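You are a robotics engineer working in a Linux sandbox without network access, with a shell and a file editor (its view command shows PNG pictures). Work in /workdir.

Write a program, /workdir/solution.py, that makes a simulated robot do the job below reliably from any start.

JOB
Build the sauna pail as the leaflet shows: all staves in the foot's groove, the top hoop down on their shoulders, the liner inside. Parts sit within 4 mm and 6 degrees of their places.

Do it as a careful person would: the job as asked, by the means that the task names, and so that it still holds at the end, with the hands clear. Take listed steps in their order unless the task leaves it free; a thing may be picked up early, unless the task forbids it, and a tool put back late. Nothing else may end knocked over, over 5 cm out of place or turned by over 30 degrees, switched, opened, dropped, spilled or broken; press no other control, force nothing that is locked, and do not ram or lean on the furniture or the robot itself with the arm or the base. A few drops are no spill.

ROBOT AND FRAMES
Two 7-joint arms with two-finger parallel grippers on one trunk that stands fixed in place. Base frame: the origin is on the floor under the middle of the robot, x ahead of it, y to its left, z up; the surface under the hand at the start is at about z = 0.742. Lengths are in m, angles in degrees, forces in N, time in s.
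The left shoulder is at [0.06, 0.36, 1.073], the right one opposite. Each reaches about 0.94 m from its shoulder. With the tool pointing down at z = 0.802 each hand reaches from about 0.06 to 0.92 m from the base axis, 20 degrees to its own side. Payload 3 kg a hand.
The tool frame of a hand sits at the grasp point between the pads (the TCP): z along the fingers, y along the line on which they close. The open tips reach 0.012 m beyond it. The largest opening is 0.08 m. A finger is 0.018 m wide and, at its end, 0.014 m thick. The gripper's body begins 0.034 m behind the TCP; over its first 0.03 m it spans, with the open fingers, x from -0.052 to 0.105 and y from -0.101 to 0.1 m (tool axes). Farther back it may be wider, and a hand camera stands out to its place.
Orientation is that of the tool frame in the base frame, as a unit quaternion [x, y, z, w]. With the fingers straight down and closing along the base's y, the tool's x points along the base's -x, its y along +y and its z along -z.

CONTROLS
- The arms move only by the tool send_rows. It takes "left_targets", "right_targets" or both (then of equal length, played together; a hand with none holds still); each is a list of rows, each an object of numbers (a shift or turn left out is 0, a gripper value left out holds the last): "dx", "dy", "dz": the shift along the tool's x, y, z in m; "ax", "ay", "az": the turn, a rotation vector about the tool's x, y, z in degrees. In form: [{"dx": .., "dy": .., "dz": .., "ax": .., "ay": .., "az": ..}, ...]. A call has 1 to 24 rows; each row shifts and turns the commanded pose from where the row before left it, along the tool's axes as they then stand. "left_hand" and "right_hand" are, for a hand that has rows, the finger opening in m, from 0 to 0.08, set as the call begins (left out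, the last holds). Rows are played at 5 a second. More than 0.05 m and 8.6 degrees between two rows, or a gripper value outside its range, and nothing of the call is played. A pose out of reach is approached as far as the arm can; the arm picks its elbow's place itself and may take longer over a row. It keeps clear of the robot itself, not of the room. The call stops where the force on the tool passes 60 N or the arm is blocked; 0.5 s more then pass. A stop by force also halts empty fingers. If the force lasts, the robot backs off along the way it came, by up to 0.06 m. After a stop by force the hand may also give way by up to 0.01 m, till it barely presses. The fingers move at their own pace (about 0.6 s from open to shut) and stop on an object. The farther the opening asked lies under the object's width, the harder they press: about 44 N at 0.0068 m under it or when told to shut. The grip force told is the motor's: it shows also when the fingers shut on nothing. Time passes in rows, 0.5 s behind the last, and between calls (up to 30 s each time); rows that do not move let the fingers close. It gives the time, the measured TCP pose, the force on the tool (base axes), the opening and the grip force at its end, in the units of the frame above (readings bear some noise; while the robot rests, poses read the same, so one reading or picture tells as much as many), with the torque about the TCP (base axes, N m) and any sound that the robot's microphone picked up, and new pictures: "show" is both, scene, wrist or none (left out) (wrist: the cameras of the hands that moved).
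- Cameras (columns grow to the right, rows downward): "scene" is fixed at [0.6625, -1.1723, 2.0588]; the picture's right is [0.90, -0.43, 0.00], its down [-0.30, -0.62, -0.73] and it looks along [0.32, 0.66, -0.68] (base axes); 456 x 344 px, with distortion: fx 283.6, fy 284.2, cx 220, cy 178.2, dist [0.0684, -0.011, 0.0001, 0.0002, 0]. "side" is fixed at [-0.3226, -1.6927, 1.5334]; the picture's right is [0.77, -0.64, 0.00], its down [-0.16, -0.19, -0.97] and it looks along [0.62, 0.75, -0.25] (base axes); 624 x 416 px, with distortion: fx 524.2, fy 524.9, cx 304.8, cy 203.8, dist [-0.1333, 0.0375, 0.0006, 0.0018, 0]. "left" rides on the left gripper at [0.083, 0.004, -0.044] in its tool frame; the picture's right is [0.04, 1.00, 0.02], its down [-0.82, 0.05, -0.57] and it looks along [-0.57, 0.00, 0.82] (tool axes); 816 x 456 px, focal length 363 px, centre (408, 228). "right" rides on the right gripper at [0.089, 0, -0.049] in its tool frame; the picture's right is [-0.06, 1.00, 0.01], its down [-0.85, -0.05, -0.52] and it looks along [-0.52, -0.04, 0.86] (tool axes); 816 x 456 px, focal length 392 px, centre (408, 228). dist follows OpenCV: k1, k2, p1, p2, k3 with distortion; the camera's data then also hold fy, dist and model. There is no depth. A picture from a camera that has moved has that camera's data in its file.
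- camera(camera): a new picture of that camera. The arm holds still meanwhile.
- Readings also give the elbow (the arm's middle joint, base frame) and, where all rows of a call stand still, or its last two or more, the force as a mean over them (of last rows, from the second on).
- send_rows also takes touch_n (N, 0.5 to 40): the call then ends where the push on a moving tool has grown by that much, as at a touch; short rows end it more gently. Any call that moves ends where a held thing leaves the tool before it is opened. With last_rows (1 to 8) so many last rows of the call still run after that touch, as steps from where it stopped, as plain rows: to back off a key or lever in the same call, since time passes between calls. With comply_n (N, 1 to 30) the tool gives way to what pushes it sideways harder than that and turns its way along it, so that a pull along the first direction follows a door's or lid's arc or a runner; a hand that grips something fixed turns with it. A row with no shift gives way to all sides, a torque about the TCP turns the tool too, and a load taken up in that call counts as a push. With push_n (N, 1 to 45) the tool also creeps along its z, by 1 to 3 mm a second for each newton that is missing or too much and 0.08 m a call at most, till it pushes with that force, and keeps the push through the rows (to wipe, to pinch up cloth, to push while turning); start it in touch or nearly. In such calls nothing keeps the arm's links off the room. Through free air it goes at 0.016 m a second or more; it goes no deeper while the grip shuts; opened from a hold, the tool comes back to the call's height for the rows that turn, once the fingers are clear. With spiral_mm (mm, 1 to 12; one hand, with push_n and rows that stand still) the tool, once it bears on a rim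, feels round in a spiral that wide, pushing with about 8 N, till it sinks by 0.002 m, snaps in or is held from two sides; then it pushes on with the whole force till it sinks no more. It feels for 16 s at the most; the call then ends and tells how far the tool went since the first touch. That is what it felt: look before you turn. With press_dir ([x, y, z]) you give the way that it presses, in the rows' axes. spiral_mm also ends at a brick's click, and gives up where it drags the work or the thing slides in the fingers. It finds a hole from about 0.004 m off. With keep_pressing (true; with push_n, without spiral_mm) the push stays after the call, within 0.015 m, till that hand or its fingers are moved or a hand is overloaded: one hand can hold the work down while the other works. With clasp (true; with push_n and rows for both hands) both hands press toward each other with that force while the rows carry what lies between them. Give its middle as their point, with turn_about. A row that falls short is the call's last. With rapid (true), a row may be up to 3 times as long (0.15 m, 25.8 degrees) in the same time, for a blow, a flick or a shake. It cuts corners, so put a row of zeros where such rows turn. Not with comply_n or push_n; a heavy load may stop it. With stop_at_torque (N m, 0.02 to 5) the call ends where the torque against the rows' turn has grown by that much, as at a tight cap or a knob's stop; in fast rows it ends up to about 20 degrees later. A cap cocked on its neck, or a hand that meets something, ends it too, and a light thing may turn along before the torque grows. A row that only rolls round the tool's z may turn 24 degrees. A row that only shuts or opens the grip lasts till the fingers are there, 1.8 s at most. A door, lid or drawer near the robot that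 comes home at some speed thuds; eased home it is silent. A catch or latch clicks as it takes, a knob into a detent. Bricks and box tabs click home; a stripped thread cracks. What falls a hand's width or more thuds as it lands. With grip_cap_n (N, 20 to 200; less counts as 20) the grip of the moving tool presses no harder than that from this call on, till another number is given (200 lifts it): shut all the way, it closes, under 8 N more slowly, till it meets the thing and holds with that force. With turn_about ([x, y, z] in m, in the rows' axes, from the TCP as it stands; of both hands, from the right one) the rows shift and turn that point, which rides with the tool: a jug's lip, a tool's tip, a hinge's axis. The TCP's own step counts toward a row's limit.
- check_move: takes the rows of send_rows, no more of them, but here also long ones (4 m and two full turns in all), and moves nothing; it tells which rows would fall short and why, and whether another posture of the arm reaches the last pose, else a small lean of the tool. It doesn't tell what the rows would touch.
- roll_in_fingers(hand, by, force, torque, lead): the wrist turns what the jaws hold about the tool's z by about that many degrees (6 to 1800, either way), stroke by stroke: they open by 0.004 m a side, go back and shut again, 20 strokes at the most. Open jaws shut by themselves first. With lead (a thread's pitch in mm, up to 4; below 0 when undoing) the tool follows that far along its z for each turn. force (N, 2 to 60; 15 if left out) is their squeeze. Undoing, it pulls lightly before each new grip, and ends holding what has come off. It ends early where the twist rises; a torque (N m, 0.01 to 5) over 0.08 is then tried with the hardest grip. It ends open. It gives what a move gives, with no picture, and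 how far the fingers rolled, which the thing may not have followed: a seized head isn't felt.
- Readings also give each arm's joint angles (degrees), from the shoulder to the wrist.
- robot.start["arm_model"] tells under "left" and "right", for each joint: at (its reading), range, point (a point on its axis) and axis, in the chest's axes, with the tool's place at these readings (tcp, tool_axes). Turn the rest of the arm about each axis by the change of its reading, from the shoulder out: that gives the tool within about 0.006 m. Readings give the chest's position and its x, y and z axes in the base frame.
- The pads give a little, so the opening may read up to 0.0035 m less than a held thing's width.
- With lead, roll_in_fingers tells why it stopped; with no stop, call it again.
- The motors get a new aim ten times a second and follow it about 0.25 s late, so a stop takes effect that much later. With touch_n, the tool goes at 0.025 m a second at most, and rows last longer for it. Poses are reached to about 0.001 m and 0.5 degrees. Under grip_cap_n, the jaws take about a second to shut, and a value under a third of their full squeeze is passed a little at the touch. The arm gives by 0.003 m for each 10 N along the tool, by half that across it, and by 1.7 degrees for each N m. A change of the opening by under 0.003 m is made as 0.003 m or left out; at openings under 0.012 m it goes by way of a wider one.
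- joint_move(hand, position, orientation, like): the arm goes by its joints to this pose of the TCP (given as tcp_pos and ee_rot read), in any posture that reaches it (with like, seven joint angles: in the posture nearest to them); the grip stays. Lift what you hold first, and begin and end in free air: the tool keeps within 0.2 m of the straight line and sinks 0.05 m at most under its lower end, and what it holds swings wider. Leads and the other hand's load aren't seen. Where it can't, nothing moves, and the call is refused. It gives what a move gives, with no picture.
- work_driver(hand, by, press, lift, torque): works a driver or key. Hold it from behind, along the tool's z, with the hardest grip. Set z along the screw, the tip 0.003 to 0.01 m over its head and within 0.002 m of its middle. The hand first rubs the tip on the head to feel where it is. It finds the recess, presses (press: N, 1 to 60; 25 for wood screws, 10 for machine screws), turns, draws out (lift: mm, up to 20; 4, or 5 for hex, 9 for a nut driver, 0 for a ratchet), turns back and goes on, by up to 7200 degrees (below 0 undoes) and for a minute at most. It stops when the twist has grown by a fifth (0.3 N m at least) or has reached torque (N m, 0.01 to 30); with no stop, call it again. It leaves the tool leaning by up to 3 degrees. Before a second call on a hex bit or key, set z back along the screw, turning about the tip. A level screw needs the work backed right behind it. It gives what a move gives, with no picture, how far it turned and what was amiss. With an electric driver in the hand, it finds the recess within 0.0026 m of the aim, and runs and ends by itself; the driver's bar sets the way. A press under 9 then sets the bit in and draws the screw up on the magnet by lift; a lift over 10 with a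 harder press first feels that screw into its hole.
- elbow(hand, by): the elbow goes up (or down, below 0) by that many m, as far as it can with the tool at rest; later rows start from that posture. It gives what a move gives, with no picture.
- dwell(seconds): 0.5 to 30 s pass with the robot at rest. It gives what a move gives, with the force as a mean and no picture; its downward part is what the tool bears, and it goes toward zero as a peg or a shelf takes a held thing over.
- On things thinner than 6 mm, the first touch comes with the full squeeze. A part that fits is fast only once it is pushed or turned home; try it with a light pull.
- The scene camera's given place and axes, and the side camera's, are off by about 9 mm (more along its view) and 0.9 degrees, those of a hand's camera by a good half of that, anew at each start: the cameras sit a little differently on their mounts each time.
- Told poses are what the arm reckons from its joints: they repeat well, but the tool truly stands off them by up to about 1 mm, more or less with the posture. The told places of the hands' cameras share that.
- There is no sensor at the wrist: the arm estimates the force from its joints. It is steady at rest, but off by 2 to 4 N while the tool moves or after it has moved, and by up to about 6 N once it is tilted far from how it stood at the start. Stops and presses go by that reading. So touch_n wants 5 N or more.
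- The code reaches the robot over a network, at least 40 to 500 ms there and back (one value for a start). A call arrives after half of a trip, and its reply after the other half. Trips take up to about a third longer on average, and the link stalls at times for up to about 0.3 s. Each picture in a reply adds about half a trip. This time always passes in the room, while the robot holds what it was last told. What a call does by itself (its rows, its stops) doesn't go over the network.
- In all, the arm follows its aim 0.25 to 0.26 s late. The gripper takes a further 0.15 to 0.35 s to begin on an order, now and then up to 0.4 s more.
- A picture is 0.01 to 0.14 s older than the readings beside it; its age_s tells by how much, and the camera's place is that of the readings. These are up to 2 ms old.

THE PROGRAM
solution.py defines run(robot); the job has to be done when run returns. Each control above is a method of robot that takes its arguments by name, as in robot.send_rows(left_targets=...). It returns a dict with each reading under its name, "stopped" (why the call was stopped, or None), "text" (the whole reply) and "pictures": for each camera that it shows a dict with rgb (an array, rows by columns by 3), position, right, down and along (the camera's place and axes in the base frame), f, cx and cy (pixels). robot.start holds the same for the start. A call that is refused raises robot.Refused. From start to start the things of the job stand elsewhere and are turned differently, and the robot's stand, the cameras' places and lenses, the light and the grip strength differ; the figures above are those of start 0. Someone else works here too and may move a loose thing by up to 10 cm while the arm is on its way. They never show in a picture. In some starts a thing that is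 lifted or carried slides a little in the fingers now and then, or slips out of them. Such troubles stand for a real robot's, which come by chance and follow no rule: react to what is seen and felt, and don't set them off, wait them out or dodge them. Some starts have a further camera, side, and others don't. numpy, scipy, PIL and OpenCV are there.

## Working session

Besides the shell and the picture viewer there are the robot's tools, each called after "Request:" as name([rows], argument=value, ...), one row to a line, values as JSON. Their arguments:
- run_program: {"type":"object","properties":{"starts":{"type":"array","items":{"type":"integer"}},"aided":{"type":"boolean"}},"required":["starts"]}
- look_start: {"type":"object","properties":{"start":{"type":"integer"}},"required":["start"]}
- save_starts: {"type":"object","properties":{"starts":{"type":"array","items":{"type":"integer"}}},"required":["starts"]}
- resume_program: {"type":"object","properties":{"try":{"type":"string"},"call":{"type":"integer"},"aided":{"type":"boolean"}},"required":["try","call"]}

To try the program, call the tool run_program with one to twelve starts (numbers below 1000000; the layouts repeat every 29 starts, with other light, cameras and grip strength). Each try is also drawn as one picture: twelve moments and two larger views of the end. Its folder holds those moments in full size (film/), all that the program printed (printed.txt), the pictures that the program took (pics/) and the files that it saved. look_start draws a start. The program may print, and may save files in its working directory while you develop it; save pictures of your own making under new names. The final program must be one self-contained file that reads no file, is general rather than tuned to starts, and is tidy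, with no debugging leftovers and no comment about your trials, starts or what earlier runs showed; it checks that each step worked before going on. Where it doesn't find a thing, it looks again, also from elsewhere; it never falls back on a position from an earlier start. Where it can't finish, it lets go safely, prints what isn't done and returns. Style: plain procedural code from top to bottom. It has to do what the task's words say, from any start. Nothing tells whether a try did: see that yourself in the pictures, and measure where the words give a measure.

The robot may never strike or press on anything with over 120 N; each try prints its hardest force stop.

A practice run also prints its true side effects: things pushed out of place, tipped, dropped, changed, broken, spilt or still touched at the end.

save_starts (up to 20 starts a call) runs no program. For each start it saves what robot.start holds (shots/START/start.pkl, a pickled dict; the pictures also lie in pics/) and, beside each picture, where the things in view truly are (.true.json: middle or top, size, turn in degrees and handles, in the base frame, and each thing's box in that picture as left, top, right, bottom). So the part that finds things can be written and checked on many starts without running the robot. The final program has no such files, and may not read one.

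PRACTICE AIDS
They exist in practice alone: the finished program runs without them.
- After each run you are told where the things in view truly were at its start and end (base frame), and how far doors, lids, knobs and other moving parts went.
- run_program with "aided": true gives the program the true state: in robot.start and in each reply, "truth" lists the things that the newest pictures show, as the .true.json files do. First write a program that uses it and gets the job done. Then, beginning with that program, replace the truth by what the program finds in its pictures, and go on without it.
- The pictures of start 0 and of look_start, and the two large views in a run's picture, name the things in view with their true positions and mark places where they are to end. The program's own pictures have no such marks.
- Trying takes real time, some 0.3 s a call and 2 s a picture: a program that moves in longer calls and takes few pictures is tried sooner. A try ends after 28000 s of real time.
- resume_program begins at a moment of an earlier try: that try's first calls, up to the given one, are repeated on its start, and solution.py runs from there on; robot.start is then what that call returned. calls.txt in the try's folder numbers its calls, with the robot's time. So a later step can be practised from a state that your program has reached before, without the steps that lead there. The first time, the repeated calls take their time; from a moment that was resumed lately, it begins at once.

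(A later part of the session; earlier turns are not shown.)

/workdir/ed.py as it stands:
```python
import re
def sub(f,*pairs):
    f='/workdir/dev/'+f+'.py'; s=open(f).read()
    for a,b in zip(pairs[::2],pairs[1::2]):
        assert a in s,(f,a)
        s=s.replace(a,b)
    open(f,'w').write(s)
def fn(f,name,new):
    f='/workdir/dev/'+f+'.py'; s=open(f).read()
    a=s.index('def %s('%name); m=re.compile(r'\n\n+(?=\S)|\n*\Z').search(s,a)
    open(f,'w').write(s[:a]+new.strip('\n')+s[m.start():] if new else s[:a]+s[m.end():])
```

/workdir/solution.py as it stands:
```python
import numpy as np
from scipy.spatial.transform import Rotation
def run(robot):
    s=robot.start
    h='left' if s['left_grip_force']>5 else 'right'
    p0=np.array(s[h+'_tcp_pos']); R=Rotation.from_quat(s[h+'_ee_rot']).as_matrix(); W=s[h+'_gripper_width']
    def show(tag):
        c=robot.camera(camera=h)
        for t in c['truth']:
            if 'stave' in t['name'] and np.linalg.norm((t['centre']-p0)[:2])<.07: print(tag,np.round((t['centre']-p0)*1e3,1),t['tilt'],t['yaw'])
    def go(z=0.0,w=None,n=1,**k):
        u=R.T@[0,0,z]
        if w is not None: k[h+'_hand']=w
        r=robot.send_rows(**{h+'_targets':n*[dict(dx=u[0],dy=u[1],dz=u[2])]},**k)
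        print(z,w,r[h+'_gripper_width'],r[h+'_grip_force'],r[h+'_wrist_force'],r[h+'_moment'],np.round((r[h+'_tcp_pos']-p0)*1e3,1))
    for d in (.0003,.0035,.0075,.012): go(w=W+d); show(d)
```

```bash
cd /workdir && sed -n 1460,1910p final.py
```

```text
def plan_push(job, part):
    """A short shove with the side of the shut fingertips that moves a fallen stave toward more room; or None."""
    cloud, own, plans = surroundings(job, part), cloud_of(job, part), []
    tree, middle, both = cKDTree(cloud), own.mean(0), np.vstack([cloud, own])
    for angle, aside in product(range(0, 360, 30), (0, -0.006, 0.006)):
        direction = apply(turn("z", angle), square_to(UP, part["pose"][:3, 2]))
        gaps = np.array([tree.query(own + 0.005 * UP + length * direction)[0] for length in (0, 0.01, 0.02, 0.035)])
        if (gaps[1:, own @ direction > (own @ direction).max() - 0.015] < 3 * MM).sum() > 3:
            continue
        line = middle + aside * np.cross(UP, direction) - MM * UP
        behind = (line - own[norm(np.cross(own - line, direction), axis=1) < 0.008]) @ direction
        spot, way = line - (behind.max(initial=0) + 0.022) * direction, 0.05 * direction
        extra = 40 * np.exp(-gaps / 0.01).mean() + in_vain(job, spot, direction) + 10 * off_board(job, middle + way, -20)
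        for hand, pose, cost in touches(job, spot, (0, -20, 20, -35, 35, -45, 45)):
            pose = shift(*-0.012 * pose[:2, 2], 0) @ pose
            cost += extra + pose_cost(job, hand, pose, 0.0, both)
            for share in (0.3, 0.6, 1) if cost < np.inf else ():
                cost += pose_cost(job, hand, shift(*share * way) @ pose, 0.0, cloud) / 3
            if cost < np.inf:
                plans.append({"part": part, "hand": hand, "pose": pose, "spot": spot, "way": way, "cost": cost})
    return cheapest(plans)


def press_spots(job, kind):
    """Where the shut fingertips may bear on a part, in its frame. On the hoop they pass outside the staves' tips."""
    if kind in STAVES:
        return [kit_shift(job, 0, 2, STAVE_TOP if kind == "stave" else HANDLE_TOP) @ turn("z", yaw) for yaw in range(0, 180, 30)]
    return [turn("z", yaw) @ kit_shift(job, 0, 68.8, HOOP_TOP) @ shift(0, 0.014, 0) for yaw in range(0, 360, 45)]


def plan_press(job, part, seat):
    """A hand and its pose on the seated part, at a spot where the part now stands high, that spot's offset and name; or None."""
    best, limit, cloud = None, np.inf, surroundings(job, part)
    for index, spot in enumerate(press_spots(job, part["kind"])):
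        offset = (part["pose"] @ spot - seat @ spot)[:3, 3]
        for hand, heading, lean in product(HANDS, (0, 180), (0, -8, 8, -15, 15, -22, 22, -30, 30, -38, 38)):
            pose, cost = tips_at(seat @ spot, heading, lean), (lean / 30) ** 2 - offset[2] / MM
            name = ("press", part["kind"], hand, heading, index)
            cost += 2 * job["failed grips"].count(name)
            if cost < limit:
                cost += 0.5 * pose_cost(job, hand, raised(pose, 0.008), 0.0, cloud)
            if cost < limit:
                best, limit = (hand, pose, offset, name), cost
    return best


# ---------------------------------------------------------------- moving a part

def misfit(job, part, seat):
    """How far a part is from a seat: the offset of its middle (m), its greatest rise (m) and its angle (degrees)."""
    offset = inv(seat) @ part["pose"]
    shape = SHAPES[part["kind"]]
    points = job["scale"] * np.vstack([shape["middle"], *shape["corners"]])
    moved = apply(offset, points) - points
    return moved[0], moved[:, 2].max(), tilt_of(offset) if part["kind"] == "liner" else difference(seat, part["pose"])[1]


def nearest_seat(job, part, slot):
    return max(seats(job, part["kind"], slot), key=lambda seat: seat[:3, 0] @ part["pose"][:3, 0])


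def occupant(job, kind, slot):
    """The part that has entered this seat, even if it is not fully down, or None."""
    for part in job["things"]:
        if part["kind"] == kind:
            offset, high, angle = misfit(job, part, nearest_seat(job, part, slot))
            if norm(offset[:2]) < 0.008 and angle < 12 and -0.005 < high < {"hoop": 0.03, "liner": 0.05}.get(kind, 0.024):
                return part
    return None


def loose_parts(job):
    fitted = [job["foot"]] + [occupant(job, *step) for step in STEPS]
    return [thing for thing in job["things"] if not among(thing, fitted)]


def take_hold(job, part, grip):
    """Grip the part, looking twice on the way whether it is still there."""
    hand, grasp = grip["hand"], part["pose"] @ grip["pose"]
    bring_hand(job, hand, drawn_back(grasp, 0.08), grip["width"] + FINGER_ROOM)
    views = observe(job, [hand], job["held"])
    if not all_in_place(job, views) or not move(job, hand, [drawn_back(grasp, way) for way in (0.08, 0.045)], step=0.025):
        return False
    views += observe(job, [hand], job["held"])
    if not all_in_place(job, views[1:]) or lies_reversed(job, views, part):
        return False
    room = (0.7, 0.7) if has_fallen(part) else ((0.7, 0.7, 0.3), (0.1, 0.1, 0.7))
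    fit(job, views, [part], [leeway(part, *room)], (4, 3, 2), others(job, part))
    if support(job, views, part, others(job, part))[0] < SURE:
        track(job, views, part, (8, 3, 0.7), (0.3, 0.3, 5))
    planned, grasp = grasp, part["pose"] @ grip["pose"]
    if difference(planned, grasp)[0] > (0.008 if job["held"] else 0.003):
        return False
    move(job, hand, [drawn_back(grasp, 0.04), grasp], step=0.005, touch_n=8)
    if difference(job["tool"][hand], grasp)[0] < 0.004:
        hold = inv(grip["held"]) @ grip["pose"] @ inv(job["tool"][hand]) @ part["pose"]
        hold[1, 3] = inv(grip["held"])[1, 3]
        width = set_fingers(job, hand, 0.0, grip_cap_n=SQUEEZE[part["kind"]])
        if abs(width - grip["width"]) < 0.004 and holding(job, hand):
            job["held"], part["hold"] = part, hold
            return True
    lose(job, part)
    return False


def let_go(job, grip):
    """Open the fingers little by little, since a quick opening can tip a stave over, and draw back."""
    hand, width = grip["hand"], job["reply"][grip["hand"] + "_gripper_width"]
    if job["held"] or job["reply"][hand + "_grip_force"] > 5:
        for opening in np.linspace(width, max(grip["width"], width) + RELEASE_ROOM, 4)[1:]:
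            set_fingers(job, hand, opening)
    draw_back(job, hand)


def hand_over(job, plan):
    """Offer the held stave and let the other hand take it. Whichever hand is left empty goes aside."""
    part, giver = plan["part"], plan["first grip"]["hand"]
    if not (carry(job, giver, part, plan["offer"]) and bear(job, giver, part, [plan["offer"] @ inv(part["hold"])])
            and see_held(job, giver, part)):
        return False
    taken = take_hold(job, part, plan["grip"])
    grip = plan["first grip"] if taken else plan["grip"]
    set_fingers(job, grip["hand"], grip["width"] + FINGER_ROOM)
    move(job, grip["hand"], [job["aim"][grip["hand"]] @ shift(0, 0, -0.08)], step=0.01)
    park(job, grip["hand"])
    return taken


def holding(job, hand):
    """Whether there is something between this hand's shut fingers."""
    return job["reply"][hand + "_gripper_width"] > 0.001


def bear(job, hand, part, goals, **options):
    """Move with a part in the fingers. False if the move did not end as planned."""
    arrived = move(job, hand, goals, **options)
    part["pose"] = job["tool"][hand] @ part["hold"]
    return arrived and holding(job, hand)


def track_held(job, views, part, tool):
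    """Find a part in the fingers of this tool, in which it may have slid down and turned, and give its support."""
    depth, twist = (0.034, 0.4) if part["kind"] in STAVES else (0.013, 1.0)
    part["pose"], scene = tool @ part["hold"], without(job, part)
    quality = track(scene, views, part, (2.5, 0.6, 2.5), (1.5, 3, twist), inv(part["hold"]))
    for attempt, slide in product(range(3), np.arange(0, depth, 0.003)):
        if attempt == 0 or quality < SURE:
            trial = {**part, "pose": drawn_back(tool, -slide) @ part["hold"]}
            score = track(scene, views, trial, (3, 0.6, 3), (3 + 3 * attempt, 7, twist), inv(trial["pose"]) @ tool)
            if score > quality + 0.03:
                quality, part["pose"] = score, trial["pose"]
    return quality


def see_held(job, hand, part):
    """Measure how the part sits in the fingers now."""
    views = observe(job, HANDS, part)
    tool = views[HANDS.index(hand)]["pose"]
    quality = track_held(job, views, part, tool)
    if quality > STILL_THERE:
        part["hold"] = inv(tool) @ part["pose"]
    return quality > STILL_THERE and holding(job, hand)


def carry(job, hand, part, goal):
    """Lift the part over all that is on the way, and bring it above the goal."""
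    start, end = job["aim"][hand], goal @ inv(part["hold"])
    cloud, way = surroundings(job, part), np.linspace(part["pose"][:2, 3], goal[:2, 3], 30)
    below = cKDTree(way).query(cloud[:, :2])[0] < (0.06 if part["kind"] in STAVES and not has_fallen(part) else 0.2)
    hang = max(start[2, 3] - cloud_of(job, part)[:, 2].min(), end[2, 3] - goal[2, 3])
    height = max(cloud[below, 2].max(initial=0) + hang + 0.03, aloft(job, hand, start)[2, 3], aloft(job, hand, end)[2, 3])
    lift = [raised(start, 0.09)] if height > start[2, 3] + 0.09 else []
    return bear(job, hand, part, lift + [within_reach(hand, start, height), within_reach(hand, end, height)])


def release_cost(job, hand, part, goal):
    """The cost of letting the part go at the goal, held as it now is."""
    opening = job["reply"][hand + "_gripper_width"] + RELEASE_ROOM
    return pose_cost(job, hand, release_pose(job, part, goal) @ inv(part["hold"]), opening, surroundings(job, part), 0.3 * MM)


def centre(job, hand, part, goal):
    """The liner has play in the pail: ease it off the floor and bring it to the middle."""
    lift = 0.0015
    for _ in range(4):
        offset = goal[:2, :2] @ misfit(job, part, goal)[0][:2]
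        if norm(offset) > 0.0006:
            bear(job, hand, part, [shift(*-0.8 * offset, lift) @ job["aim"][hand]], loaded=True)
            lift = 0.0


def put_in(job, hand, part, goal):
    """Bring the part to the mouth of its seat, a little aside of what it has to pass, and feel it down."""
    far = job["foot"]["pose"][:3, 1]
    aside, mouth, enough = {"hoop": (0.01 * far, 0.033, 0.021), "liner": (-0.005 * far, 0.095, 0.004)}.get(
        part["kind"], (-0.005 * goal[:3, 1], 0.032, 0.004))
    if on_board(job, goal):
        aside, mouth, enough = 0 * far, 0.02, 0.004
    close = on_board(job, goal) and np.less(difference(part["pose"], goal), (0.04, 20)).all()
    if not ((close or carry(job, hand, part, shift(*aside) @ goal)) and see_held(job, hand, part)):
        return False
    if release_cost(job, hand, part, goal) == np.inf:
        return False
    if close:
        mouth = np.clip(part["pose"][2, 3] - goal[2, 3], 0.008, mouth)
    for nudge in ((0, 0), (0, 1.3), (0, -1.3), (1.3, 0.5), (-1.3, 0.5), (0, 2.6), (0, -2.6)):
        above = shift(*aside) @ raised(goal, mouth) @ inv(part["hold"])
        if job["aim"][hand][2, 3] > above[2, 3] + 0.03:
            bear(job, hand, part, [raised(above, min(0.085, job["aim"][hand][2, 3] - above[2, 3]))], step=0.02)
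        if not bear(job, hand, part, [above], step=0.005, touch_n=8) or not see_held(job, hand, part):
            return False
        seat = goal @ shift(nudge[0] * MM, nudge[1] * MM, 0) @ inv(part["hold"])
        bear(job, hand, part, [raised(seat, mouth - 0.002)], step=0.002, degrees=1.0)
        if bear(job, hand, part, [raised(seat, 0.005)], step=0.003, touch_n=7, loaded=True):
            bear(job, hand, part, [raised(seat, -0.005)], step=0.001, touch_n=6, loaded=True)
        if not holding(job, hand):
            return False
        if part["pose"][2, 3] - goal[2, 3] < enough:
            if part["kind"] == "liner":
                centre(job, hand, part, goal)
            return True
        bear(job, hand, part, [raised(seat, mouth)], step=0.01)
    return False


def draw_back(job, hand):
    if job["aim"][hand][2, 3] < aloft(job, hand, job["aim"][hand])[2, 3] - 0.03:
        move(job, hand, [drawn_back(job["aim"][hand], 0.04)], step=0.01)
        move(job, hand, [aloft(job, hand, job["aim"][hand])])


def clinging(job, views, hand, part):
    """The part's pose in the tool frame if it has come up with one of the open pads, or None."""
    tool, aside = views[HANDS.index(hand)]["pose"], job["reply"][hand + "_gripper_width"] / 2
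    for side in (-1, 1):
        trial = {**part, "pose": tool @ shift(0, side * aside, 0) @ part["hold"]}
        if track(without(job, part), views, trial, 3, 3, inv(part["hold"])) > SURE:
            return inv(tool) @ trial["pose"]
    return None


def leave(job, grip, part):
    """Let the held part go and see where it rests. Should it come up with a pad, set it back and open wider."""
    hand, pose, hold = grip["hand"], part["pose"], None
    for _ in range(4):
        if hold is not None:
            move(job, hand, [raised(pose @ inv(hold), height) for height in (0.09, -0.004)], step=0.005, touch_n=9, loaded=True)
            set_fingers(job, hand, job["reply"][hand + "_gripper_width"] + RELEASE_ROOM)
        let_go(job, grip)
        part["pose"] = pose
        views = observe(job, HANDS, part)
        quality = settles(job, views, part)
        hold = clinging(job, views, hand, part) if quality < SURE else None
        if hold is None:
            break
    job["held"] = None
    if quality < FOUND:
        lose(job, part)


def put_down(job, hand, part, origin):
    """Bring a part that could not be fitted back to its place or to a free one; failing that, lower it till it touches."""
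    place = min([origin] + free_places(job, part),
                key=lambda pose: release_cost(job, hand, part, pose) + STOPOVER_COST * (pose is not origin))
    if not put_in(job, hand, part, place) and holding(job, hand):
        lowest = within_reach(hand, job["aim"][hand], job["board"][2, 3] + 0.015)
        bear(job, hand, part, [lowest], step=0.004, touch_n=7, loaded=True)


def lift_out(job, hand, part):
    """Lift the part off its place. False if the grip goes slack or closes further, as it does when the part slides."""
    width = job["reply"][hand + "_gripper_width"]
    lifted = bear(job, hand, part, [drawn_back(job["aim"][hand], 0.03)], step=0.01)
    closed = width - job["reply"][hand + "_gripper_width"]
    return lifted and job["reply"][hand + "_grip_force"] > 5 and closed < max(0.08 * width, 0.0005)


def transfer(job, plan):
    """Carry out a plan. Whatever happens, the hands end empty and high, and the part seen or noted as lost."""
    part, grip, origin = plan["part"], plan.get("first grip", plan["grip"]), plan["part"]["pose"]
    part["presses"] = 0
    going = take_hold(job, part, grip) and lift_out(job, grip["hand"], part)
    if going and "offer" in plan:
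        going = hand_over(job, plan)
        grip = plan["grip"] if going else grip
    if not (going and put_in(job, grip["hand"], part, plan["goal"])):
        job["failed grips"].append(grip["name"])
        if job["held"] and holding(job, grip["hand"]):
            put_down(job, grip["hand"], part, origin)
    if job["held"]:
        leave(job, grip, part)
    else:
        let_go(job, grip)


def approach(job, hand, pose):
    """Bring the shut fingertips to just above a pose."""
    bring_hand(job, hand, pose, 0.0)
    move(job, hand, [raised(pose, 0.02)], step=0.025)
    return observe(job, [hand])


def drag(job, plan):
    """Slide a lying stave along the planned way, but only so far that the fingertips stay on it should it catch."""
    hand, part, way = plan["hand"], plan["part"], plan["way"] * min(1, 0.035 / norm(plan["way"]))
    views = approach(job, hand, plan["pose"])
    if all_in_place(job, views) and not lies_reversed(job, views, part):
        job["drags"].append(plan)
        move(job, hand, [raised(plan["pose"], -0.008)], step=0.002, touch_n=7, loaded=True)
        start = job["aim"][hand]
        move(job, hand, 3 * [start] + [shift(*way) @ start], step=0.004, push_n=9, touch_n=22, loaded=True)
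        part["pose"] = shift(*(job["tool"][hand] - start)[:2, 3], 0) @ part["pose"]
        lose(job, part)
    draw_back(job, hand)


def push(job, plan):
    """Lower the shut fingertips behind a fallen stave and shove it gently along the planned way."""
    hand, part = plan["hand"], plan["part"]
    views = approach(job, hand, raised(plan["pose"], 0.04))
    if all_in_place(job, views) and not lies_reversed(job, views, part):
        job["drags"].append(plan)
        move(job, hand, [plan["pose"], shift(*plan["way"]) @ plan["pose"]], step=0.004, touch_n=9)
        part["pose"] = shift(*0.7 * (job["tool"][hand] - plan["pose"])[:2, 3], 0) @ part["pose"]
        lose(job, part)
    draw_back(job, hand)


def press_down(job, part, seat):
    """Press once with shut fingers where the part stands high, harder with each try."""
    part["presses"] = part.get("presses", 0) + 1
    plan = plan_press(job, part, seat)
    if plan is None:
        return
    hand, seated, offset, name = plan
    force = min(40, 12 + 3 * part["presses"])
    if part["kind"] == "hoop" and offset[2] > 0.009:
        # Until the hoop is flush with the staves' tips, the fingers can stand squarely on it.
        seated, offset = shift(*0.006 * unit((seat - seated)[:2, 3]), 0.006) @ seated, offset - 0.006 * UP
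    start = shift(*offset) @ raised(seated, 0.004)
    approach(job, hand, start)
    if move(job, hand, [start], step=0.004, touch_n=10):
        move(job, hand, [seated, raised(seated, -0.001 - 0.0003 * force)], step=0.001, touch_n=force, loaded=True)
    else:
        job["failed grips"].append(name)
    draw_back(job, hand)
    if settles(job, observe(job, HANDS, part), part) < FOUND:
        lose(job, part)


# ---------------------------------------------------------------- the job

def is_fitted(job, kind, slot):
    """Whether the seat is filled. A corner that stands a little high is worth a few presses, but not many."""
    part = occupant(job, kind, slot)
    if part is None:
        return False
    offset, high, angle = misfit(job, part, nearest_seat(job, part, slot))
    allowed = (0.0018 if kind == "hoop" else 0.003) + 0.0002 * part.get("presses", 0)
    return norm(offset) < (0.0028 if kind == "liner" else 0.0035) and angle < 5 and high < allowed


def open_steps(job):
    return [step for step in STEPS if not is_fitted(job, *step)]


def inspect(job):
    """Measure all fitted parts again, from all sides."""
    views = look_around(job, raised(job["foot"]["pose"], 0.07)[:3, 3])
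    all_in_place(job, views)
    for step in STEPS:
        part = occupant(job, *step)
        if part and track(job, views, part, (0.7, 0.7, 2), (1, 1, 0.5), middle_of(job, part["kind"])) < STILL_THERE:
            lose(job, part)


def work_free(job, staves):
    """Slide or shove one of these fallen staves toward where a hand fits around it. False if there is no way to."""
    for height in (50, 25, 75):
        plan = cheapest(plan_drag(job, part, height) for part in staves)
        if plan:
            drag(job, plan)
            return True
    plan = cheapest(plan_push(job, part) for part in staves)
    if plan:
        push(job, plan)
    return plan is not None


def work_on(job, kind, slot):
    """Do the next thing toward filling this seat. False if there is no way to."""
    part = occupant(job, kind, slot)
    if part and part.get("presses", 0) < {"hoop": 12, "liner": 0}.get(kind, 3):
        press_down(job, part, nearest_seat(job, part, slot))
        return True
    parts = [part] if part else [loose for loose in loose_parts(job) if loose["kind"] == kind]
    plan = plan_step(job, parts, kind, slot)
    if plan:
        transfer(job, plan)
        return True
    return len(job["drags"]) < 20 and work_free(job, list(filter(has_fallen, parts)))


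def look_afresh(job):
    """With no way forward, doubt what was taken for fallen staves, and settle for less clear sightings elsewhere."""
    for part in filter(has_fallen, loose_parts(job)):
        job["dead ends"].append(cloud_of(job, part).mean(0))
        lose(job, part)
    inspect(job)
    find_missing(job, FOUND)


def build(job):
    """Follow the leaflet, inspecting the pail before the hoop goes on, before the liner goes in, and at the end."""
    inspected, stuck = set(), 0
    find_missing(job)
    for _ in range(80):
        steps, losses = open_steps(job), len(job["lost"])
        if len(steps) in {0, 1, 2} - inspected:
            inspected.add(len(steps))
            inspect(job)
        elif not steps or stuck > 2:
            return
        elif work_on(job, *steps[0]):
            inspected.discard(0)
            if steps[0][0] != "hoop" and occupant(job, *steps[0]) and not is_fitted(job, *steps[0]):
                inspect(job)
        else:
            stuck += 1
            look_afresh(job)
        if len(job["lost"]) > losses:
            find_missing(job)


def run(robot):
    job = {"robot": robot, "tool": {}, "mount": {}, "parked": set(), "scale": 1.0,
           "error": {hand: np.eye(4) for hand in HANDS}, "fingers": {hand: np.eye(4) for hand in HANDS},
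           "held": None, "lost": [], "failed grips": [], "drags": [], "dead ends": [], "random": np.random.default_rng(0)}
    note_reply(job, robot.start)
    job["aim"] = dict(job["tool"])
    if not find_kit(job):
        print("Nothing is done: the pail's foot was not found.")
        return
    build(job)
    for hand in sorted(set(HANDS) - job["parked"]):
        park(job, hand)
    left = [kind if slot is None else f"{kind} in slot {slot}" for kind, slot in open_steps(job)]
    print("Not fitted: " + ", ".join(left) if left else "The pail is built.")
```

```bash
cd /workdir; python3 - <<'E'
from ed import *
sub('p7','''        for opening in np.linspace(width, max(grip["width"], width) + RELEASE_ROOM, 4)[1:]:''','''        for opening in np.linspace(width + 0.003, max(grip["width"], width) + RELEASE_ROOM, 3):''')
E
python3 fin.py && python3 -c "import solution" && grep -n "log(\|true(\|mark(\|JOB\|open(" solution.py; ls runs | tail -40 | tr '\n' ' '
```

```text
undefined set()
1909 lines; longest 129 ; over 130: 0
030_start74 030_start76 031_start64 032_start100 032_start101 032_start103 032_start104 032_start105 032_start87 032_start88 032_start89 032_start91 032_start93 032_start94 032_start96 033_start116 033_start117 033_start118 033_start120 033_start123 033_start124 033_start125 033_start127 033_start128 033_start129 033_start132 033_start133 034_start133 035_start117 036_start133 037_start133 038_start133 039_start133 040_start133 041_start133 042_start132 043_start133 044_start133 045_start132 046_start132 
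```

Request:
run_program(starts=[145,147,148,150,151,155,156,159,160,161,162,163])

```text
start 145: the program ran to its end; ended at 805 s after 493 calls; force stops 0; side effects: none; picture: runs/047_start145/film.png
truly, at the start (base frame, m): long handle stave middle [0.756, -0.128, 0.839], turned 93.0 degrees; pail stave middle [0.826, -0.418, 0.806], turned -104.0 degrees; pail stave middle [0.761, -0.417, 0.806], turned -113.0 degrees; pail stave middle [0.725, -0.397, 0.806], turned 79.0 degrees; pail stave middle [0.903, -0.147, 0.806], turned -101.0 degrees; pail stave middle [0.716, -0.111, 0.806], turned 79.0 degrees; pail stave middle [0.662, -0.385, 0.806], turned -101.0 degrees; pail stave middle [0.821, -0.123, 0.806], turned 82.0 degrees; copper top hoop middle [0.813, 0.069, 0.762], turned 86.0 degrees; black pail liner middle [0.651, -0.575, 0.804], turned -40.0 degrees
truly, at the end (base frame, m): long handle stave middle [0.868, -0.282, 0.843], turned 79.0 degrees; pail stave middle [0.747, -0.305, 0.81], turned -56.0 degrees; pail stave middle [0.858, -0.232, 0.81], turned 124.0 degrees; pail stave middle [0.738, -0.255, 0.81], turned -101.0 degrees; pail stave middle [0.766, -0.214, 0.81], turned -146.0 degrees; pail stave middle [0.839, -0.324, 0.81], turned 34.0 degrees; pail stave middle [0.789, -0.334, 0.81], turned -11.0 degrees; pail stave middle [0.816, -0.204, 0.81], turned 169.0 degrees; copper top hoop middle [0.803, -0.268, 0.85], turned 79.0 degrees; black pail liner middle [0.803, -0.269, 0.831], turned 139.0 degrees; folded blue t-shirt middle [0.589, -0.946, 0.773], turned -100.0 degrees; folded yellow t-shirt middle [0.6, -0.944, 0.752], turned -102.0 degrees
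The pail is built.

start 147: the program ran to its end; ended at 879 s after 458 calls; force stops 0; side effects: none; picture: runs/047_start147/film.png
truly, at the start (base frame, m): long handle stave middle [0.754, 0.074, 0.832], turned 75.0 degrees; pail stave middle [0.809, -0.237, 0.798], turned -105.0 degrees; pail stave middle [0.718, -0.216, 0.798], turned -106.0 degrees; pail stave middle [0.685, -0.192, 0.798], turned 75.0 degrees; pail stave middle [0.881, 0.041, 0.798], turned 75.0 degrees; pail stave middle [0.674, 0.101, 0.798], turned 69.0 degrees; pail stave middle [0.6, -0.177, 0.798], turned -96.0 degrees; pail stave middle [0.797, 0.058, 0.798], turned -97.0 degrees; copper top hoop middle [0.847, 0.287, 0.752], turned -123.0 degrees; black pail liner middle [0.589, -0.33, 0.796], turned -88.0 degrees; pail foot middle [0.769, -0.078, 0.758], turned -105.0 degrees; pail work board middle [0.75, -0.073, 0.746], turned -105.0 degrees
truly, at the end (base frame, m): long handle stave middle [0.835, -0.094, 0.836], turned 75.0 degrees; pail stave middle [0.752, -0.144, 0.802], turned -15.0 degrees; pail stave middle [0.787, -0.012, 0.802], turned 166.0 degrees; pail stave middle [0.828, -0.043, 0.802], turned 120.0 degrees; pail stave middle [0.735, -0.019, 0.802], turned -149.0 degrees; pail stave middle [0.804, -0.137, 0.802], turned 30.0 degrees; pail stave middle [0.71, -0.112, 0.802], turned -59.0 degrees; pail stave middle [0.703, -0.061, 0.802], turned -104.0 degrees; copper top hoop middle [0.769, -0.077, 0.842], turned -105.0 degrees; black pail liner middle [0.769, -0.079, 0.824], turned 89.0 degrees; folded blue t-shirt middle [0.515, -0.74, 0.763], turned -103.0 degrees; folded yellow t-shirt middle [0.526, -0.739, 0.741], turned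 -106.0 degrees; red t-shirt middle [0.763, -0.615, 0.763], its own corners (two of the hem, then the upper outer ends) [[0.685, -0.599, 0.733], [0.757, -0.609, 0.733], [0.786, -0.722, 0.732], [0.729, -0.526, 0.732]], the middle of its top edge [0.838, -0.657, 0.736], 21% lying open
The pail is built.

start 148: the program ran to its end; ended at 848 s after 401 calls; force stops 0; side effects: none; picture: runs/047_start148/film.png
truly, at the start (base frame, m): long handle stave middle [0.809, -0.133, 0.833], turned 82.0 degrees; pail stave middle [0.766, -0.41, 0.8], turned -99.0 degrees; pail stave middle [0.703, -0.4, 0.8], turned -99.0 degrees; pail stave middle [0.623, -0.367, 0.8], turned 85.0 degrees; pail stave middle [0.578, -0.381, 0.8], turned 81.0 degrees; pail stave middle [0.62, -0.104, 0.8], turned 81.0 degrees; pail stave middle [0.683, -0.114, 0.8], turned 81.0 degrees; pail stave middle [0.724, -0.123, 0.8], turned -92.0 degrees; copper top hoop middle [0.805, -0.009, 0.756], turned 146.0 degrees; black pail liner middle [0.525, -0.496, 0.798], turned 131.0 degrees; pail foot middle [0.712, -0.26, 0.761], turned -99.0 degrees; pail work board middle [0.693, -0.257, 0.75], turned -99.0 degrees
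truly, at the end (base frame, m): long handle stave middle [0.778, -0.271, 0.837], turned 81.0 degrees; pail stave middle [0.659, -0.299, 0.804], turned -54.0 degrees; pail stave middle [0.702, -0.326, 0.804], turned -9.0 degrees; pail stave middle [0.767, -0.221, 0.804], turned 126.0 degrees; pail stave middle [0.723, -0.194, 0.804], turned 171.0 degrees; pail stave middle [0.751, -0.314, 0.804], turned 36.0 degrees; pail stave middle [0.674, -0.206, 0.804], turned -144.0 degrees; pail stave middle [0.647, -0.249, 0.804], turned -99.0 degrees; copper top hoop middle [0.713, -0.259, 0.843], turned 125.0 degrees; black pail liner middle [0.712, -0.26, 0.825], turned -138.0 degrees; folded blue t-shirt middle [0.526, -0.944, 0.767], turned -98.0 degrees; folded yellow t-shirt middle [0.537, -0.942, 0.745], turned -100.0 degrees; red t-shirt middle [0.76, -0.794, 0.767], its own corners (two of the hem, then the upper outer ends) [[0.681, -0.787, 0.737], [0.754, -0.789, 0.737], [0.794, -0.899, 0.736], [0.718, -0.71, 0.736]], the middle of its top edge [0.84, -0.829, 0.74], 21% lying open
The pail is built.

start 150: the program ran to its end; ended at 902 s after 472 calls; force stops 0; side effects: none; picture: runs/047_start150/film.png
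truly, at the start (base frame, m): long handle stave middle [0.63, 0.046, 0.84], turned -90.0 degrees; pail stave middle [0.799, -0.257, 0.808], turned -99.0 degrees; pail stave middle [0.83, 0.034, 0.808], turned 78.0 degrees; pail stave middle [0.676, -0.237, 0.808], turned 81.0 degrees; pail stave middle [0.614, -0.226, 0.808], turned 81.0 degrees; pail stave middle [0.72, 0.034, 0.808], turned -99.0 degrees; pail stave middle [0.714, -0.245, 0.808], turned 88.0 degrees; pail stave middle [0.782, 0.024, 0.808], turned 80.0 degrees; copper top hoop middle [0.803, 0.236, 0.765], turned -50.0 degrees; black pail liner middle [0.64, -0.351, 0.806], turned -156.0 degrees; pail foot middle [0.747, -0.109, 0.77], turned -99.0 degrees; pail work board middle [0.729, -0.106, 0.759], turned -99.0 degrees
truly, at the end (base frame, m): long handle stave middle [0.81, -0.119, 0.844], turned 80.0 degrees; pail stave middle [0.694, -0.145, 0.812], turned -55.0 degrees; pail stave middle [0.709, -0.055, 0.812], turned -145.0 degrees; pail stave middle [0.758, -0.044, 0.812], turned 171.0 degrees; pail stave middle [0.784, -0.161, 0.812], turned 35.0 degrees; pail stave middle [0.736, -0.172, 0.812], turned -10.0 degrees; pail stave middle [0.683, -0.097, 0.812], turned -100.0 degrees; pail stave middle [0.8, -0.07, 0.812], turned 125.0 degrees; copper top hoop middle [0.746, -0.107, 0.851], turned -9.0 degrees; black pail liner middle [0.747, -0.108, 0.833], turned 53.0 degrees; folded blue t-shirt middle [0.555, -0.792, 0.776], turned -98.0 degrees; folded yellow t-shirt middle [0.566, -0.79, 0.755], turned -101.0 degrees; red t-shirt middle [0.791, -0.644, 0.777], its own corners (two of the hem, then the upper outer ends) [[0.712, -0.636, 0.746], [0.784, -0.639, 0.746], [0.823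, -0.749, 0.746], [0.749, -0.559, 0.746]], the middle of its top edge [0.869, -0.68, 0.75], 21% lying open
The pail is built.

start 151: the program ran to its end; ended at 722 s after 371 calls; force stops 0; side effects: none; picture: runs/047_start151/film.png
truly, at the start (base frame, m): long handle stave middle [0.708, 0.122, 0.849], turned -73.0 degrees; pail stave middle [0.821, -0.152, 0.815], turned -95.0 degrees; pail stave middle [0.78, -0.164, 0.815], turned -81.0 degrees; pail stave middle [0.716, -0.174, 0.815], turned 100.0 degrees; pail stave middle [0.635, -0.209, 0.815], turned 114.0 degrees; pail stave middle [0.607, 0.098, 0.815], turned 99.0 degrees; pail stave middle [0.671, 0.109, 0.815], turned 99.0 degrees; pail stave middle [0.8, 0.129, 0.815], turned -81.0 degrees; copper top hoop middle [0.594, 0.253, 0.77], turned 175.0 degrees; black pail liner middle [0.877, -0.338, 0.813], turned 116.0 degrees; pail foot middle [0.745, -0.024, 0.776], turned -81.0 degrees; pail work board middle [0.725, -0.027, 0.764], turned -81.0 degrees
truly, at the end (base frame, m): long handle stave middle [0.812, -0.015, 0.853], turned 99.0 degrees; pail stave middle [0.691, 0.016, 0.819], turned -126.0 degrees; pail stave middle [0.735, 0.042, 0.819], turned -171.0 degrees; pail stave middle [0.8, -0.065, 0.819], turned 54.0 degrees; pail stave middle [0.705, -0.08, 0.819], turned -37.0 degrees; pail stave middle [0.756, -0.092, 0.819], turned 9.0 degrees; pail stave middle [0.785, 0.03, 0.819], turned 144.0 degrees; pail stave middle [0.678, -0.036, 0.819], turned -82.0 degrees; copper top hoop middle [0.746, -0.025, 0.859], turned 144.0 degrees; black pail liner middle [0.746, -0.025, 0.841], turned 116.0 degrees
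The pail is built.

start 155: the program ran to its end; ended at 917 s after 512 calls; force stops 0; side effects: none; picture: runs/047_start155/film.png
truly, at the start (base frame, m): long handle stave middle [0.629, -0.467, 0.828], turned -103.0 degrees; pail stave middle [0.753, -0.503, 0.795], turned 81.0 degrees; pail stave middle [0.712, -0.491, 0.795], turned -104.0 degrees; pail stave middle [0.84, -0.233, 0.795], turned 76.0 degrees; pail stave middle [0.567, -0.447, 0.795], turned 67.0 degrees; pail stave middle [0.653, -0.187, 0.795], turned 76.0 degrees; pail stave middle [0.716, -0.202, 0.795], turned 76.0 degrees; pail stave middle [0.759, -0.206, 0.795], turned -110.0 degrees; copper top hoop middle [0.837, -0.006, 0.751], turned 6.0 degrees; black pail liner middle [0.668, -0.641, 0.793], turned -18.0 degrees
truly, at the end (base frame, m): long handle stave middle [0.798, -0.366, 0.832], turned 77.0 degrees; pail stave middle [0.667, -0.336, 0.799], turned -104.0 degrees; pail stave middle [0.79, -0.316, 0.799], turned 122.0 degrees; pail stave middle [0.676, -0.386, 0.799], turned -59.0 degrees; pail stave middle [0.767, -0.409, 0.799], turned 32.0 degrees; pail stave middle [0.717, -0.416, 0.799], turned -13.0 degrees; pail stave middle [0.748, -0.286, 0.799], turned 166.0 degrees; pail stave middle [0.697, -0.295, 0.799], turned -149.0 degrees; copper top hoop middle [0.732, -0.351, 0.838], turned -13.0 degrees; black pail liner middle [0.733, -0.352, 0.821], turned 162.0 degrees; folded blue t-shirt middle [0.49, -1.018, 0.761], turned -102.0 degrees; folded yellow t-shirt middle [0.501, -1.016, 0.74], turned -105.0 degrees; red t-shirt middle [0.736, -0.888, 0.762], its own corners (two of the hem, then the upper outer ends) [[0.658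, -0.874, 0.732], [0.73, -0.882, 0.732], [0.76, -0.995, 0.731], [0.7, -0.8, 0.731]], the middle of its top edge [0.812, -0.929, 0.735], 21% lying open
The pail is built.

start 156: the program ran to its end; ended at 820 s after 432 calls; force stops 0; side effects: none; picture: runs/047_start156/film.png
truly, at the start (base frame, m): long handle stave middle [0.626, 0.094, 0.843], turned 101.0 degrees; pail stave middle [0.845, -0.195, 0.81], turned -91.0 degrees; pail stave middle [0.779, -0.201, 0.81], turned -90.0 degrees; pail stave middle [0.713, -0.194, 0.81], turned 89.0 degrees; pail stave middle [0.647, -0.193, 0.81], turned 89.0 degrees; pail stave middle [0.83, 0.074, 0.81], turned -89.0 degrees; pail stave middle [0.717, 0.095, 0.81], turned 89.0 degrees; pail stave middle [0.783, 0.094, 0.81], turned -91.0 degrees; copper top hoop middle [0.728, 0.292, 0.764], turned -119.0 degrees; black pail liner middle [0.781, -0.369, 0.808], turned 11.0 degrees; pail foot middle [0.768, -0.05, 0.77], turned -91.0 degrees; pail work board middle [0.748, -0.05, 0.758], turned -91.0 degrees
truly, at the end (base frame, m): long handle stave middle [0.838, -0.05, 0.847], turned 89.0 degrees; pail stave middle [0.771, 0.019, 0.814], turned 179.0 degrees; pail stave middle [0.72, -0.096, 0.814], turned -46.0 degrees; pail stave middle [0.768, -0.117, 0.814], turned -1.0 degrees; pail stave middle [0.817, -0.098, 0.814], turned 44.0 degrees; pail stave middle [0.722, 0.001, 0.814], turned -136.0 degrees; pail stave middle [0.818, -0.001, 0.814], turned 134.0 degrees; pail stave middle [0.701, -0.047, 0.814], turned -91.0 degrees; copper top hoop middle [0.771, -0.047, 0.854], turned -1.0 degrees; black pail liner middle [0.768, -0.049, 0.836], turned 10.0 degrees
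The pail is built.

start 159: the program ran to its end; ended at 739 s after 415 calls; force stops 0; side effects: none; picture: runs/047_start159/film.png
truly, at the start (base frame, m): long handle stave middle [0.74, -0.366, 0.843], turned 77.0 degrees; pail stave middle [0.651, -0.361, 0.81], turned 90.0 degrees; pail stave middle [0.783, -0.083, 0.81], turned -94.0 degrees; pail stave middle [0.614, -0.336, 0.81], turned 77.0 degrees; pail stave middle [0.533, -0.307, 0.81], turned 74.0 degrees; pail stave middle [0.617, -0.044, 0.81], turned 77.0 degrees; pail stave middle [0.68, -0.059, 0.81], turned 77.0 degrees; pail stave middle [0.743, -0.074, 0.81], turned -103.0 degrees; copper top hoop middle [0.786, 0.064, 0.764], turned -76.0 degrees; black pail liner middle [0.658, -0.526, 0.808], turned 46.0 degrees; pail foot middle [0.698, -0.21, 0.77], turned -103.0 degrees; pail work board middle [0.679, -0.205, 0.759], turned -103.0 degrees
truly, at the end (base frame, m): long handle stave middle [0.761, -0.225, 0.847], turned 76.0 degrees; pail stave middle [0.631, -0.195, 0.813], turned -103.0 degrees; pail stave middle [0.661, -0.153, 0.813], turned -148.0 degrees; pail stave middle [0.712, -0.144, 0.813], turned 167.0 degrees; pail stave middle [0.64, -0.245, 0.813], turned -59.0 degrees; pail stave middle [0.681, -0.276, 0.813], turned -13.0 degrees; pail stave middle [0.732, -0.268, 0.813], turned 31.0 degrees; pail stave middle [0.754, -0.174, 0.813], turned 122.0 degrees; copper top hoop middle [0.696, -0.21, 0.853], turned -104.0 degrees; black pail liner middle [0.697, -0.209, 0.835], turned -137.0 degrees; folded blue t-shirt middle [0.457, -0.877, 0.775], turned -102.0 degrees; folded yellow t-shirt middle [0.468, -0.875, 0.754], turned -105.0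 degrees; red t-shirt middle [0.702, -0.746, 0.776], its own corners (two of the hem, then the upper outer ends) [[0.624, -0.732, 0.745], [0.696, -0.74, 0.745], [0.727, -0.853, 0.745], [0.667, -0.659, 0.745]], the middle of its top edge [0.778, -0.787, 0.749], 21% lying open
The pail is built.

start 160: the program ran to its end; ended at 773 s after 466 calls; force stops 0; side effects: none; picture: runs/047_start160/film.png
truly, at the start (base frame, m): long handle stave middle [0.714, -0.421, 0.849], turned -103.0 degrees; pail stave middle [0.843, -0.156, 0.816], turned 77.0 degrees; pail stave middle [0.652, -0.111, 0.816], turned 77.0 degrees; pail stave middle [0.651, -0.406, 0.816], turned 77.0 degrees; pail stave middle [0.609, -0.383, 0.816], turned -107.0 degrees; pail stave middle [0.778, -0.435, 0.816], turned 77.0 degrees; pail stave middle [0.716, -0.126, 0.816], turned 77.0 degrees; pail stave middle [0.78, -0.141, 0.816], turned -103.0 degrees; copper top hoop middle [0.866, 0.011, 0.77], turned 136.0 degrees; black pail liner middle [0.585, -0.615, 0.814], turned -112.0 degrees; pail foot middle [0.735, -0.278, 0.776], turned -103.0 degrees; pail work board middle [0.715, -0.273, 0.764], turned -103.0 degrees
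truly, at the end (base frame, m): long handle stave middle [0.799, -0.293, 0.853], turned 77.0 degrees; pail stave middle [0.699, -0.22, 0.82], turned -148.0 degrees; pail stave middle [0.72, -0.344, 0.82], turned -13.0 degrees; pail stave middle [0.75, -0.211, 0.82], turned 167.0 degrees; pail stave middle [0.793, -0.241, 0.82], turned 122.0 degrees; pail stave middle [0.677, -0.315, 0.82], turned -58.0 degrees; pail stave middle [0.771, -0.336, 0.82], turned 32.0 degrees; pail stave middle [0.668, -0.263, 0.82], turned -103.0 degrees; copper top hoop middle [0.735, -0.277, 0.861], turned 122.0 degrees; black pail liner middle [0.733, -0.278, 0.842], turned -55.0 degrees; folded blue t-shirt middle [0.497, -0.946, 0.781], turned -102.0 degrees; folded yellow t-shirt middle [0.507, -0.944, 0.759], turned -105.0 degrees; red t-shirt middle [0.741, -0.814, 0.781], its own corners (two of the hem, then the upper outer ends) [[0.663, -0.801, 0.751], [0.735, -0.808, 0.751], [0.767, -0.921, 0.75], [0.705, -0.727, 0.75]], the middle of its top edge [0.818, -0.855, 0.754], 21% lying open
The pail is built.

start 161: the program ran to its end; ended at 830 s after 484 calls; force stops 0; side effects: none; picture: runs/047_start161/film.png
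truly, at the start (base frame, m): long handle stave middle [0.704, 0.149, 0.84], turned -81.0 degrees; pail stave middle [0.873, -0.112, 0.807], turned -81.0 degrees; pail stave middle [0.81, -0.122, 0.807], turned -81.0 degrees; pail stave middle [0.719, -0.13, 0.807], turned 111.0 degrees; pail stave middle [0.682, -0.141, 0.807], turned 99.0 degrees; pail stave middle [0.64, 0.139, 0.807], turned -81.0 degrees; pail stave middle [0.832, 0.168, 0.807], turned 99.0 degrees; pail stave middle [0.742, 0.172, 0.807], turned -68.0 degrees; copper top hoop middle [0.602, 0.293, 0.762], turned -104.0 degrees; black pail liner middle [0.924, -0.201, 0.805], turned -100.0 degrees; pail foot middle [0.776, 0.017, 0.768], turned -81.0 degrees; pail work board middle [0.757, 0.014, 0.756], turned -81.0 degrees
truly, at the end (base frame, m): long handle stave middle [0.843, 0.026, 0.844], turned 98.0 degrees; pail stave middle [0.722, 0.056, 0.811], turned -126.0 degrees; pail stave middle [0.766, 0.082, 0.811], turned -172.0 degrees; pail stave middle [0.831, -0.024, 0.811], turned 53.0 degrees; pail stave middle [0.785, -0.05, 0.811], turned 8.0 degrees; pail stave middle [0.735, -0.038, 0.811], turned -37.0 degrees; pail stave middle [0.817, 0.07, 0.811], turned 143.0 degrees; pail stave middle [0.71, 0.006, 0.811], turned -82.0 degrees; copper top hoop middle [0.776, 0.016, 0.85], turned -37.0 degrees; black pail liner middle [0.776, 0.015, 0.832], turned -96.0 degrees
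The pail is built.

start 162: the program ran to its end; ended at 1042 s after 565 calls; force stops 0; side effects: none; picture: runs/047_start162/film.png
truly, at the start (base frame, m): long handle stave middle [0.697, -0.255, 0.832], turned -81.0 degrees; pail stave middle [0.845, 0.058, 0.798], turned -81.0 degrees; pail stave middle [0.825, -0.234, 0.798], turned 100.0 degrees; pail stave middle [0.737, -0.24, 0.798], turned 86.0 degrees; pail stave middle [0.652, 0.027, 0.798], turned 99.0 degrees; pail stave middle [0.89, -0.224, 0.798], turned 99.0 degrees; pail stave middle [0.716, 0.038, 0.798], turned 99.0 degrees; pail stave middle [0.779, 0.057, 0.798], turned -80.0 degrees; copper top hoop middle [0.758, 0.27, 0.753], turned -158.0 degrees; black pail liner middle [0.88, -0.364, 0.796], turned -20.0 degrees
truly, at the end (base frame, m): long handle stave middle [0.858, -0.084, 0.836], turned 99.0 degrees; pail stave middle [0.737, -0.056, 0.803], turned -126.0 degrees; pail stave middle [0.752, -0.15, 0.802], turned -36.0 degrees; pail stave middle [0.847, -0.134, 0.802], turned 54.0 degrees; pail stave middle [0.803, -0.162, 0.802], turned 9.0 degrees; pail stave middle [0.781, -0.028, 0.802], turned -171.0 degrees; pail stave middle [0.725, -0.106, 0.802], turned -81.0 degrees; pail stave middle [0.832, -0.04, 0.802], turned 144.0 degrees; copper top hoop middle [0.791, -0.095, 0.842], turned -81.0 degrees; black pail liner middle [0.793, -0.095, 0.824], turned 65.0 degrees
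The pail is built.

start 163: the program ran to its end; ended at 828 s after 456 calls; force stops 0; side effects: none; picture: runs/047_start163/film.png
truly, at the start (base frame, m): long handle stave middle [0.767, -0.062, 0.829], turned 81.0 degrees; pail stave middle [0.809, -0.337, 0.796], turned 94.0 degrees; pail stave middle [0.698, -0.334, 0.796], turned -84.0 degrees; pail stave middle [0.659, -0.331, 0.796], turned 83.0 degrees; pail stave middle [0.574, -0.315, 0.796], turned 93.0 degrees; pail stave middle [0.619, -0.041, 0.796], turned 76.0 degrees; pail stave middle [0.81, -0.051, 0.796], turned 74.0 degrees; pail stave middle [0.704, -0.051, 0.796], turned 81.0 degrees; copper top hoop middle [0.832, 0.126, 0.751], turned 92.0 degrees; black pail liner middle [0.579, -0.484, 0.794], turned 79.0 degrees; pail foot middle [0.733, -0.2, 0.757], turned -99.0 degrees; pail work board middle [0.713, -0.196, 0.745], turned -99.0 degrees
truly, at the end (base frame, m): long handle stave middle [0.797, -0.21, 0.833], turned 81.0 degrees; pail stave middle [0.786, -0.16, 0.8], turned 126.0 degrees; pail stave middle [0.666, -0.19, 0.8], turned -99.0 degrees; pail stave middle [0.743, -0.133, 0.8], turned 171.0 degrees; pail stave middle [0.722, -0.266, 0.8], turned -9.0 degrees; pail stave middle [0.772, -0.255, 0.8], turned 36.0 degrees; pail stave middle [0.693, -0.146, 0.8], turned -144.0 degrees; pail stave middle [0.679, -0.239, 0.8], turned -54.0 degrees; copper top hoop middle [0.732, -0.201, 0.839], turned 36.0 degrees; black pail liner middle [0.731, -0.199, 0.821], turned 167.0 degrees; folded blue t-shirt middle [0.543, -0.883, 0.761], turned -98.0 degrees; folded yellow t-shirt middle [0.554, -0.881, 0.74], turned -100.0 degrees; red t-shirt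 middle [0.778, -0.734, 0.762], its own corners (two of the hem, then the upper outer ends) [[0.699, -0.726, 0.732], [0.771, -0.729, 0.732], [0.811, -0.839, 0.731], [0.736, -0.649, 0.731]], the middle of its top edge [0.857, -0.769, 0.735], 21% lying open
The pail is built.
```

```bash
cd /workdir && cp solution.py solution_047.py && rm -rf dev_bak8 && cp -r dev dev_bak8 && for d in runs/047_*; do echo "$d: $(cat $d/printed.txt | tr '\n' '|' | cut -c1-200) left-tool: $(grep -c 'left the tool' $d/calls.txt)"; done; sed -n 60,90p runs/047_start162/calls.txt | cut -c1-220
```

```text
runs/047_start145: The pail is built.| left-tool: 0
runs/047_start147: The pail is built.| left-tool: 0
runs/047_start148: The pail is built.| left-tool: 0
runs/047_start150: The pail is built.| left-tool: 0
runs/047_start151: The pail is built.| left-tool: 0
runs/047_start155: The pail is built.| left-tool: 0
runs/047_start156: The pail is built.| left-tool: 0
runs/047_start159: The pail is built.| left-tool: 0
runs/047_start160: The pail is built.| left-tool: 0
runs/047_start161: The pail is built.| left-tool: 0
runs/047_start162: The pail is built.| left-tool: 0
runs/047_start163: The pail is built.| left-tool: 0
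60 129.7 s send_rows
61 132.7 s send_rows
62 134.2 s send_rows
63 135.6 s send_rows
64 137.1 s send_rows
65 138.6 s send_rows
66 139.6 s send_rows
67 140.9 s dwell
68 141.1 s camera
69 141.5 s camera
70 151.4 s elbow
71 155.5 s send_rows
72 156.8 s dwell
73 157.0 s camera
74 159.3 s send_rows
75 160.5 s dwell
76 160.7 s camera
77 164.1 s send_rows
78 165.6 s send_rows
79 167.0 s send_rows
80 170.1 s send_rows
81 171.3 s dwell
82 171.6 s camera
83 171.9 s camera
84 175.8 s send_rows
85 180.2 s send_rows
86 181.4 s dwell
87 181.7 s camera
88 182.1 s camera
89 185.5 s send_rows
90 188.0 s send_rows
```

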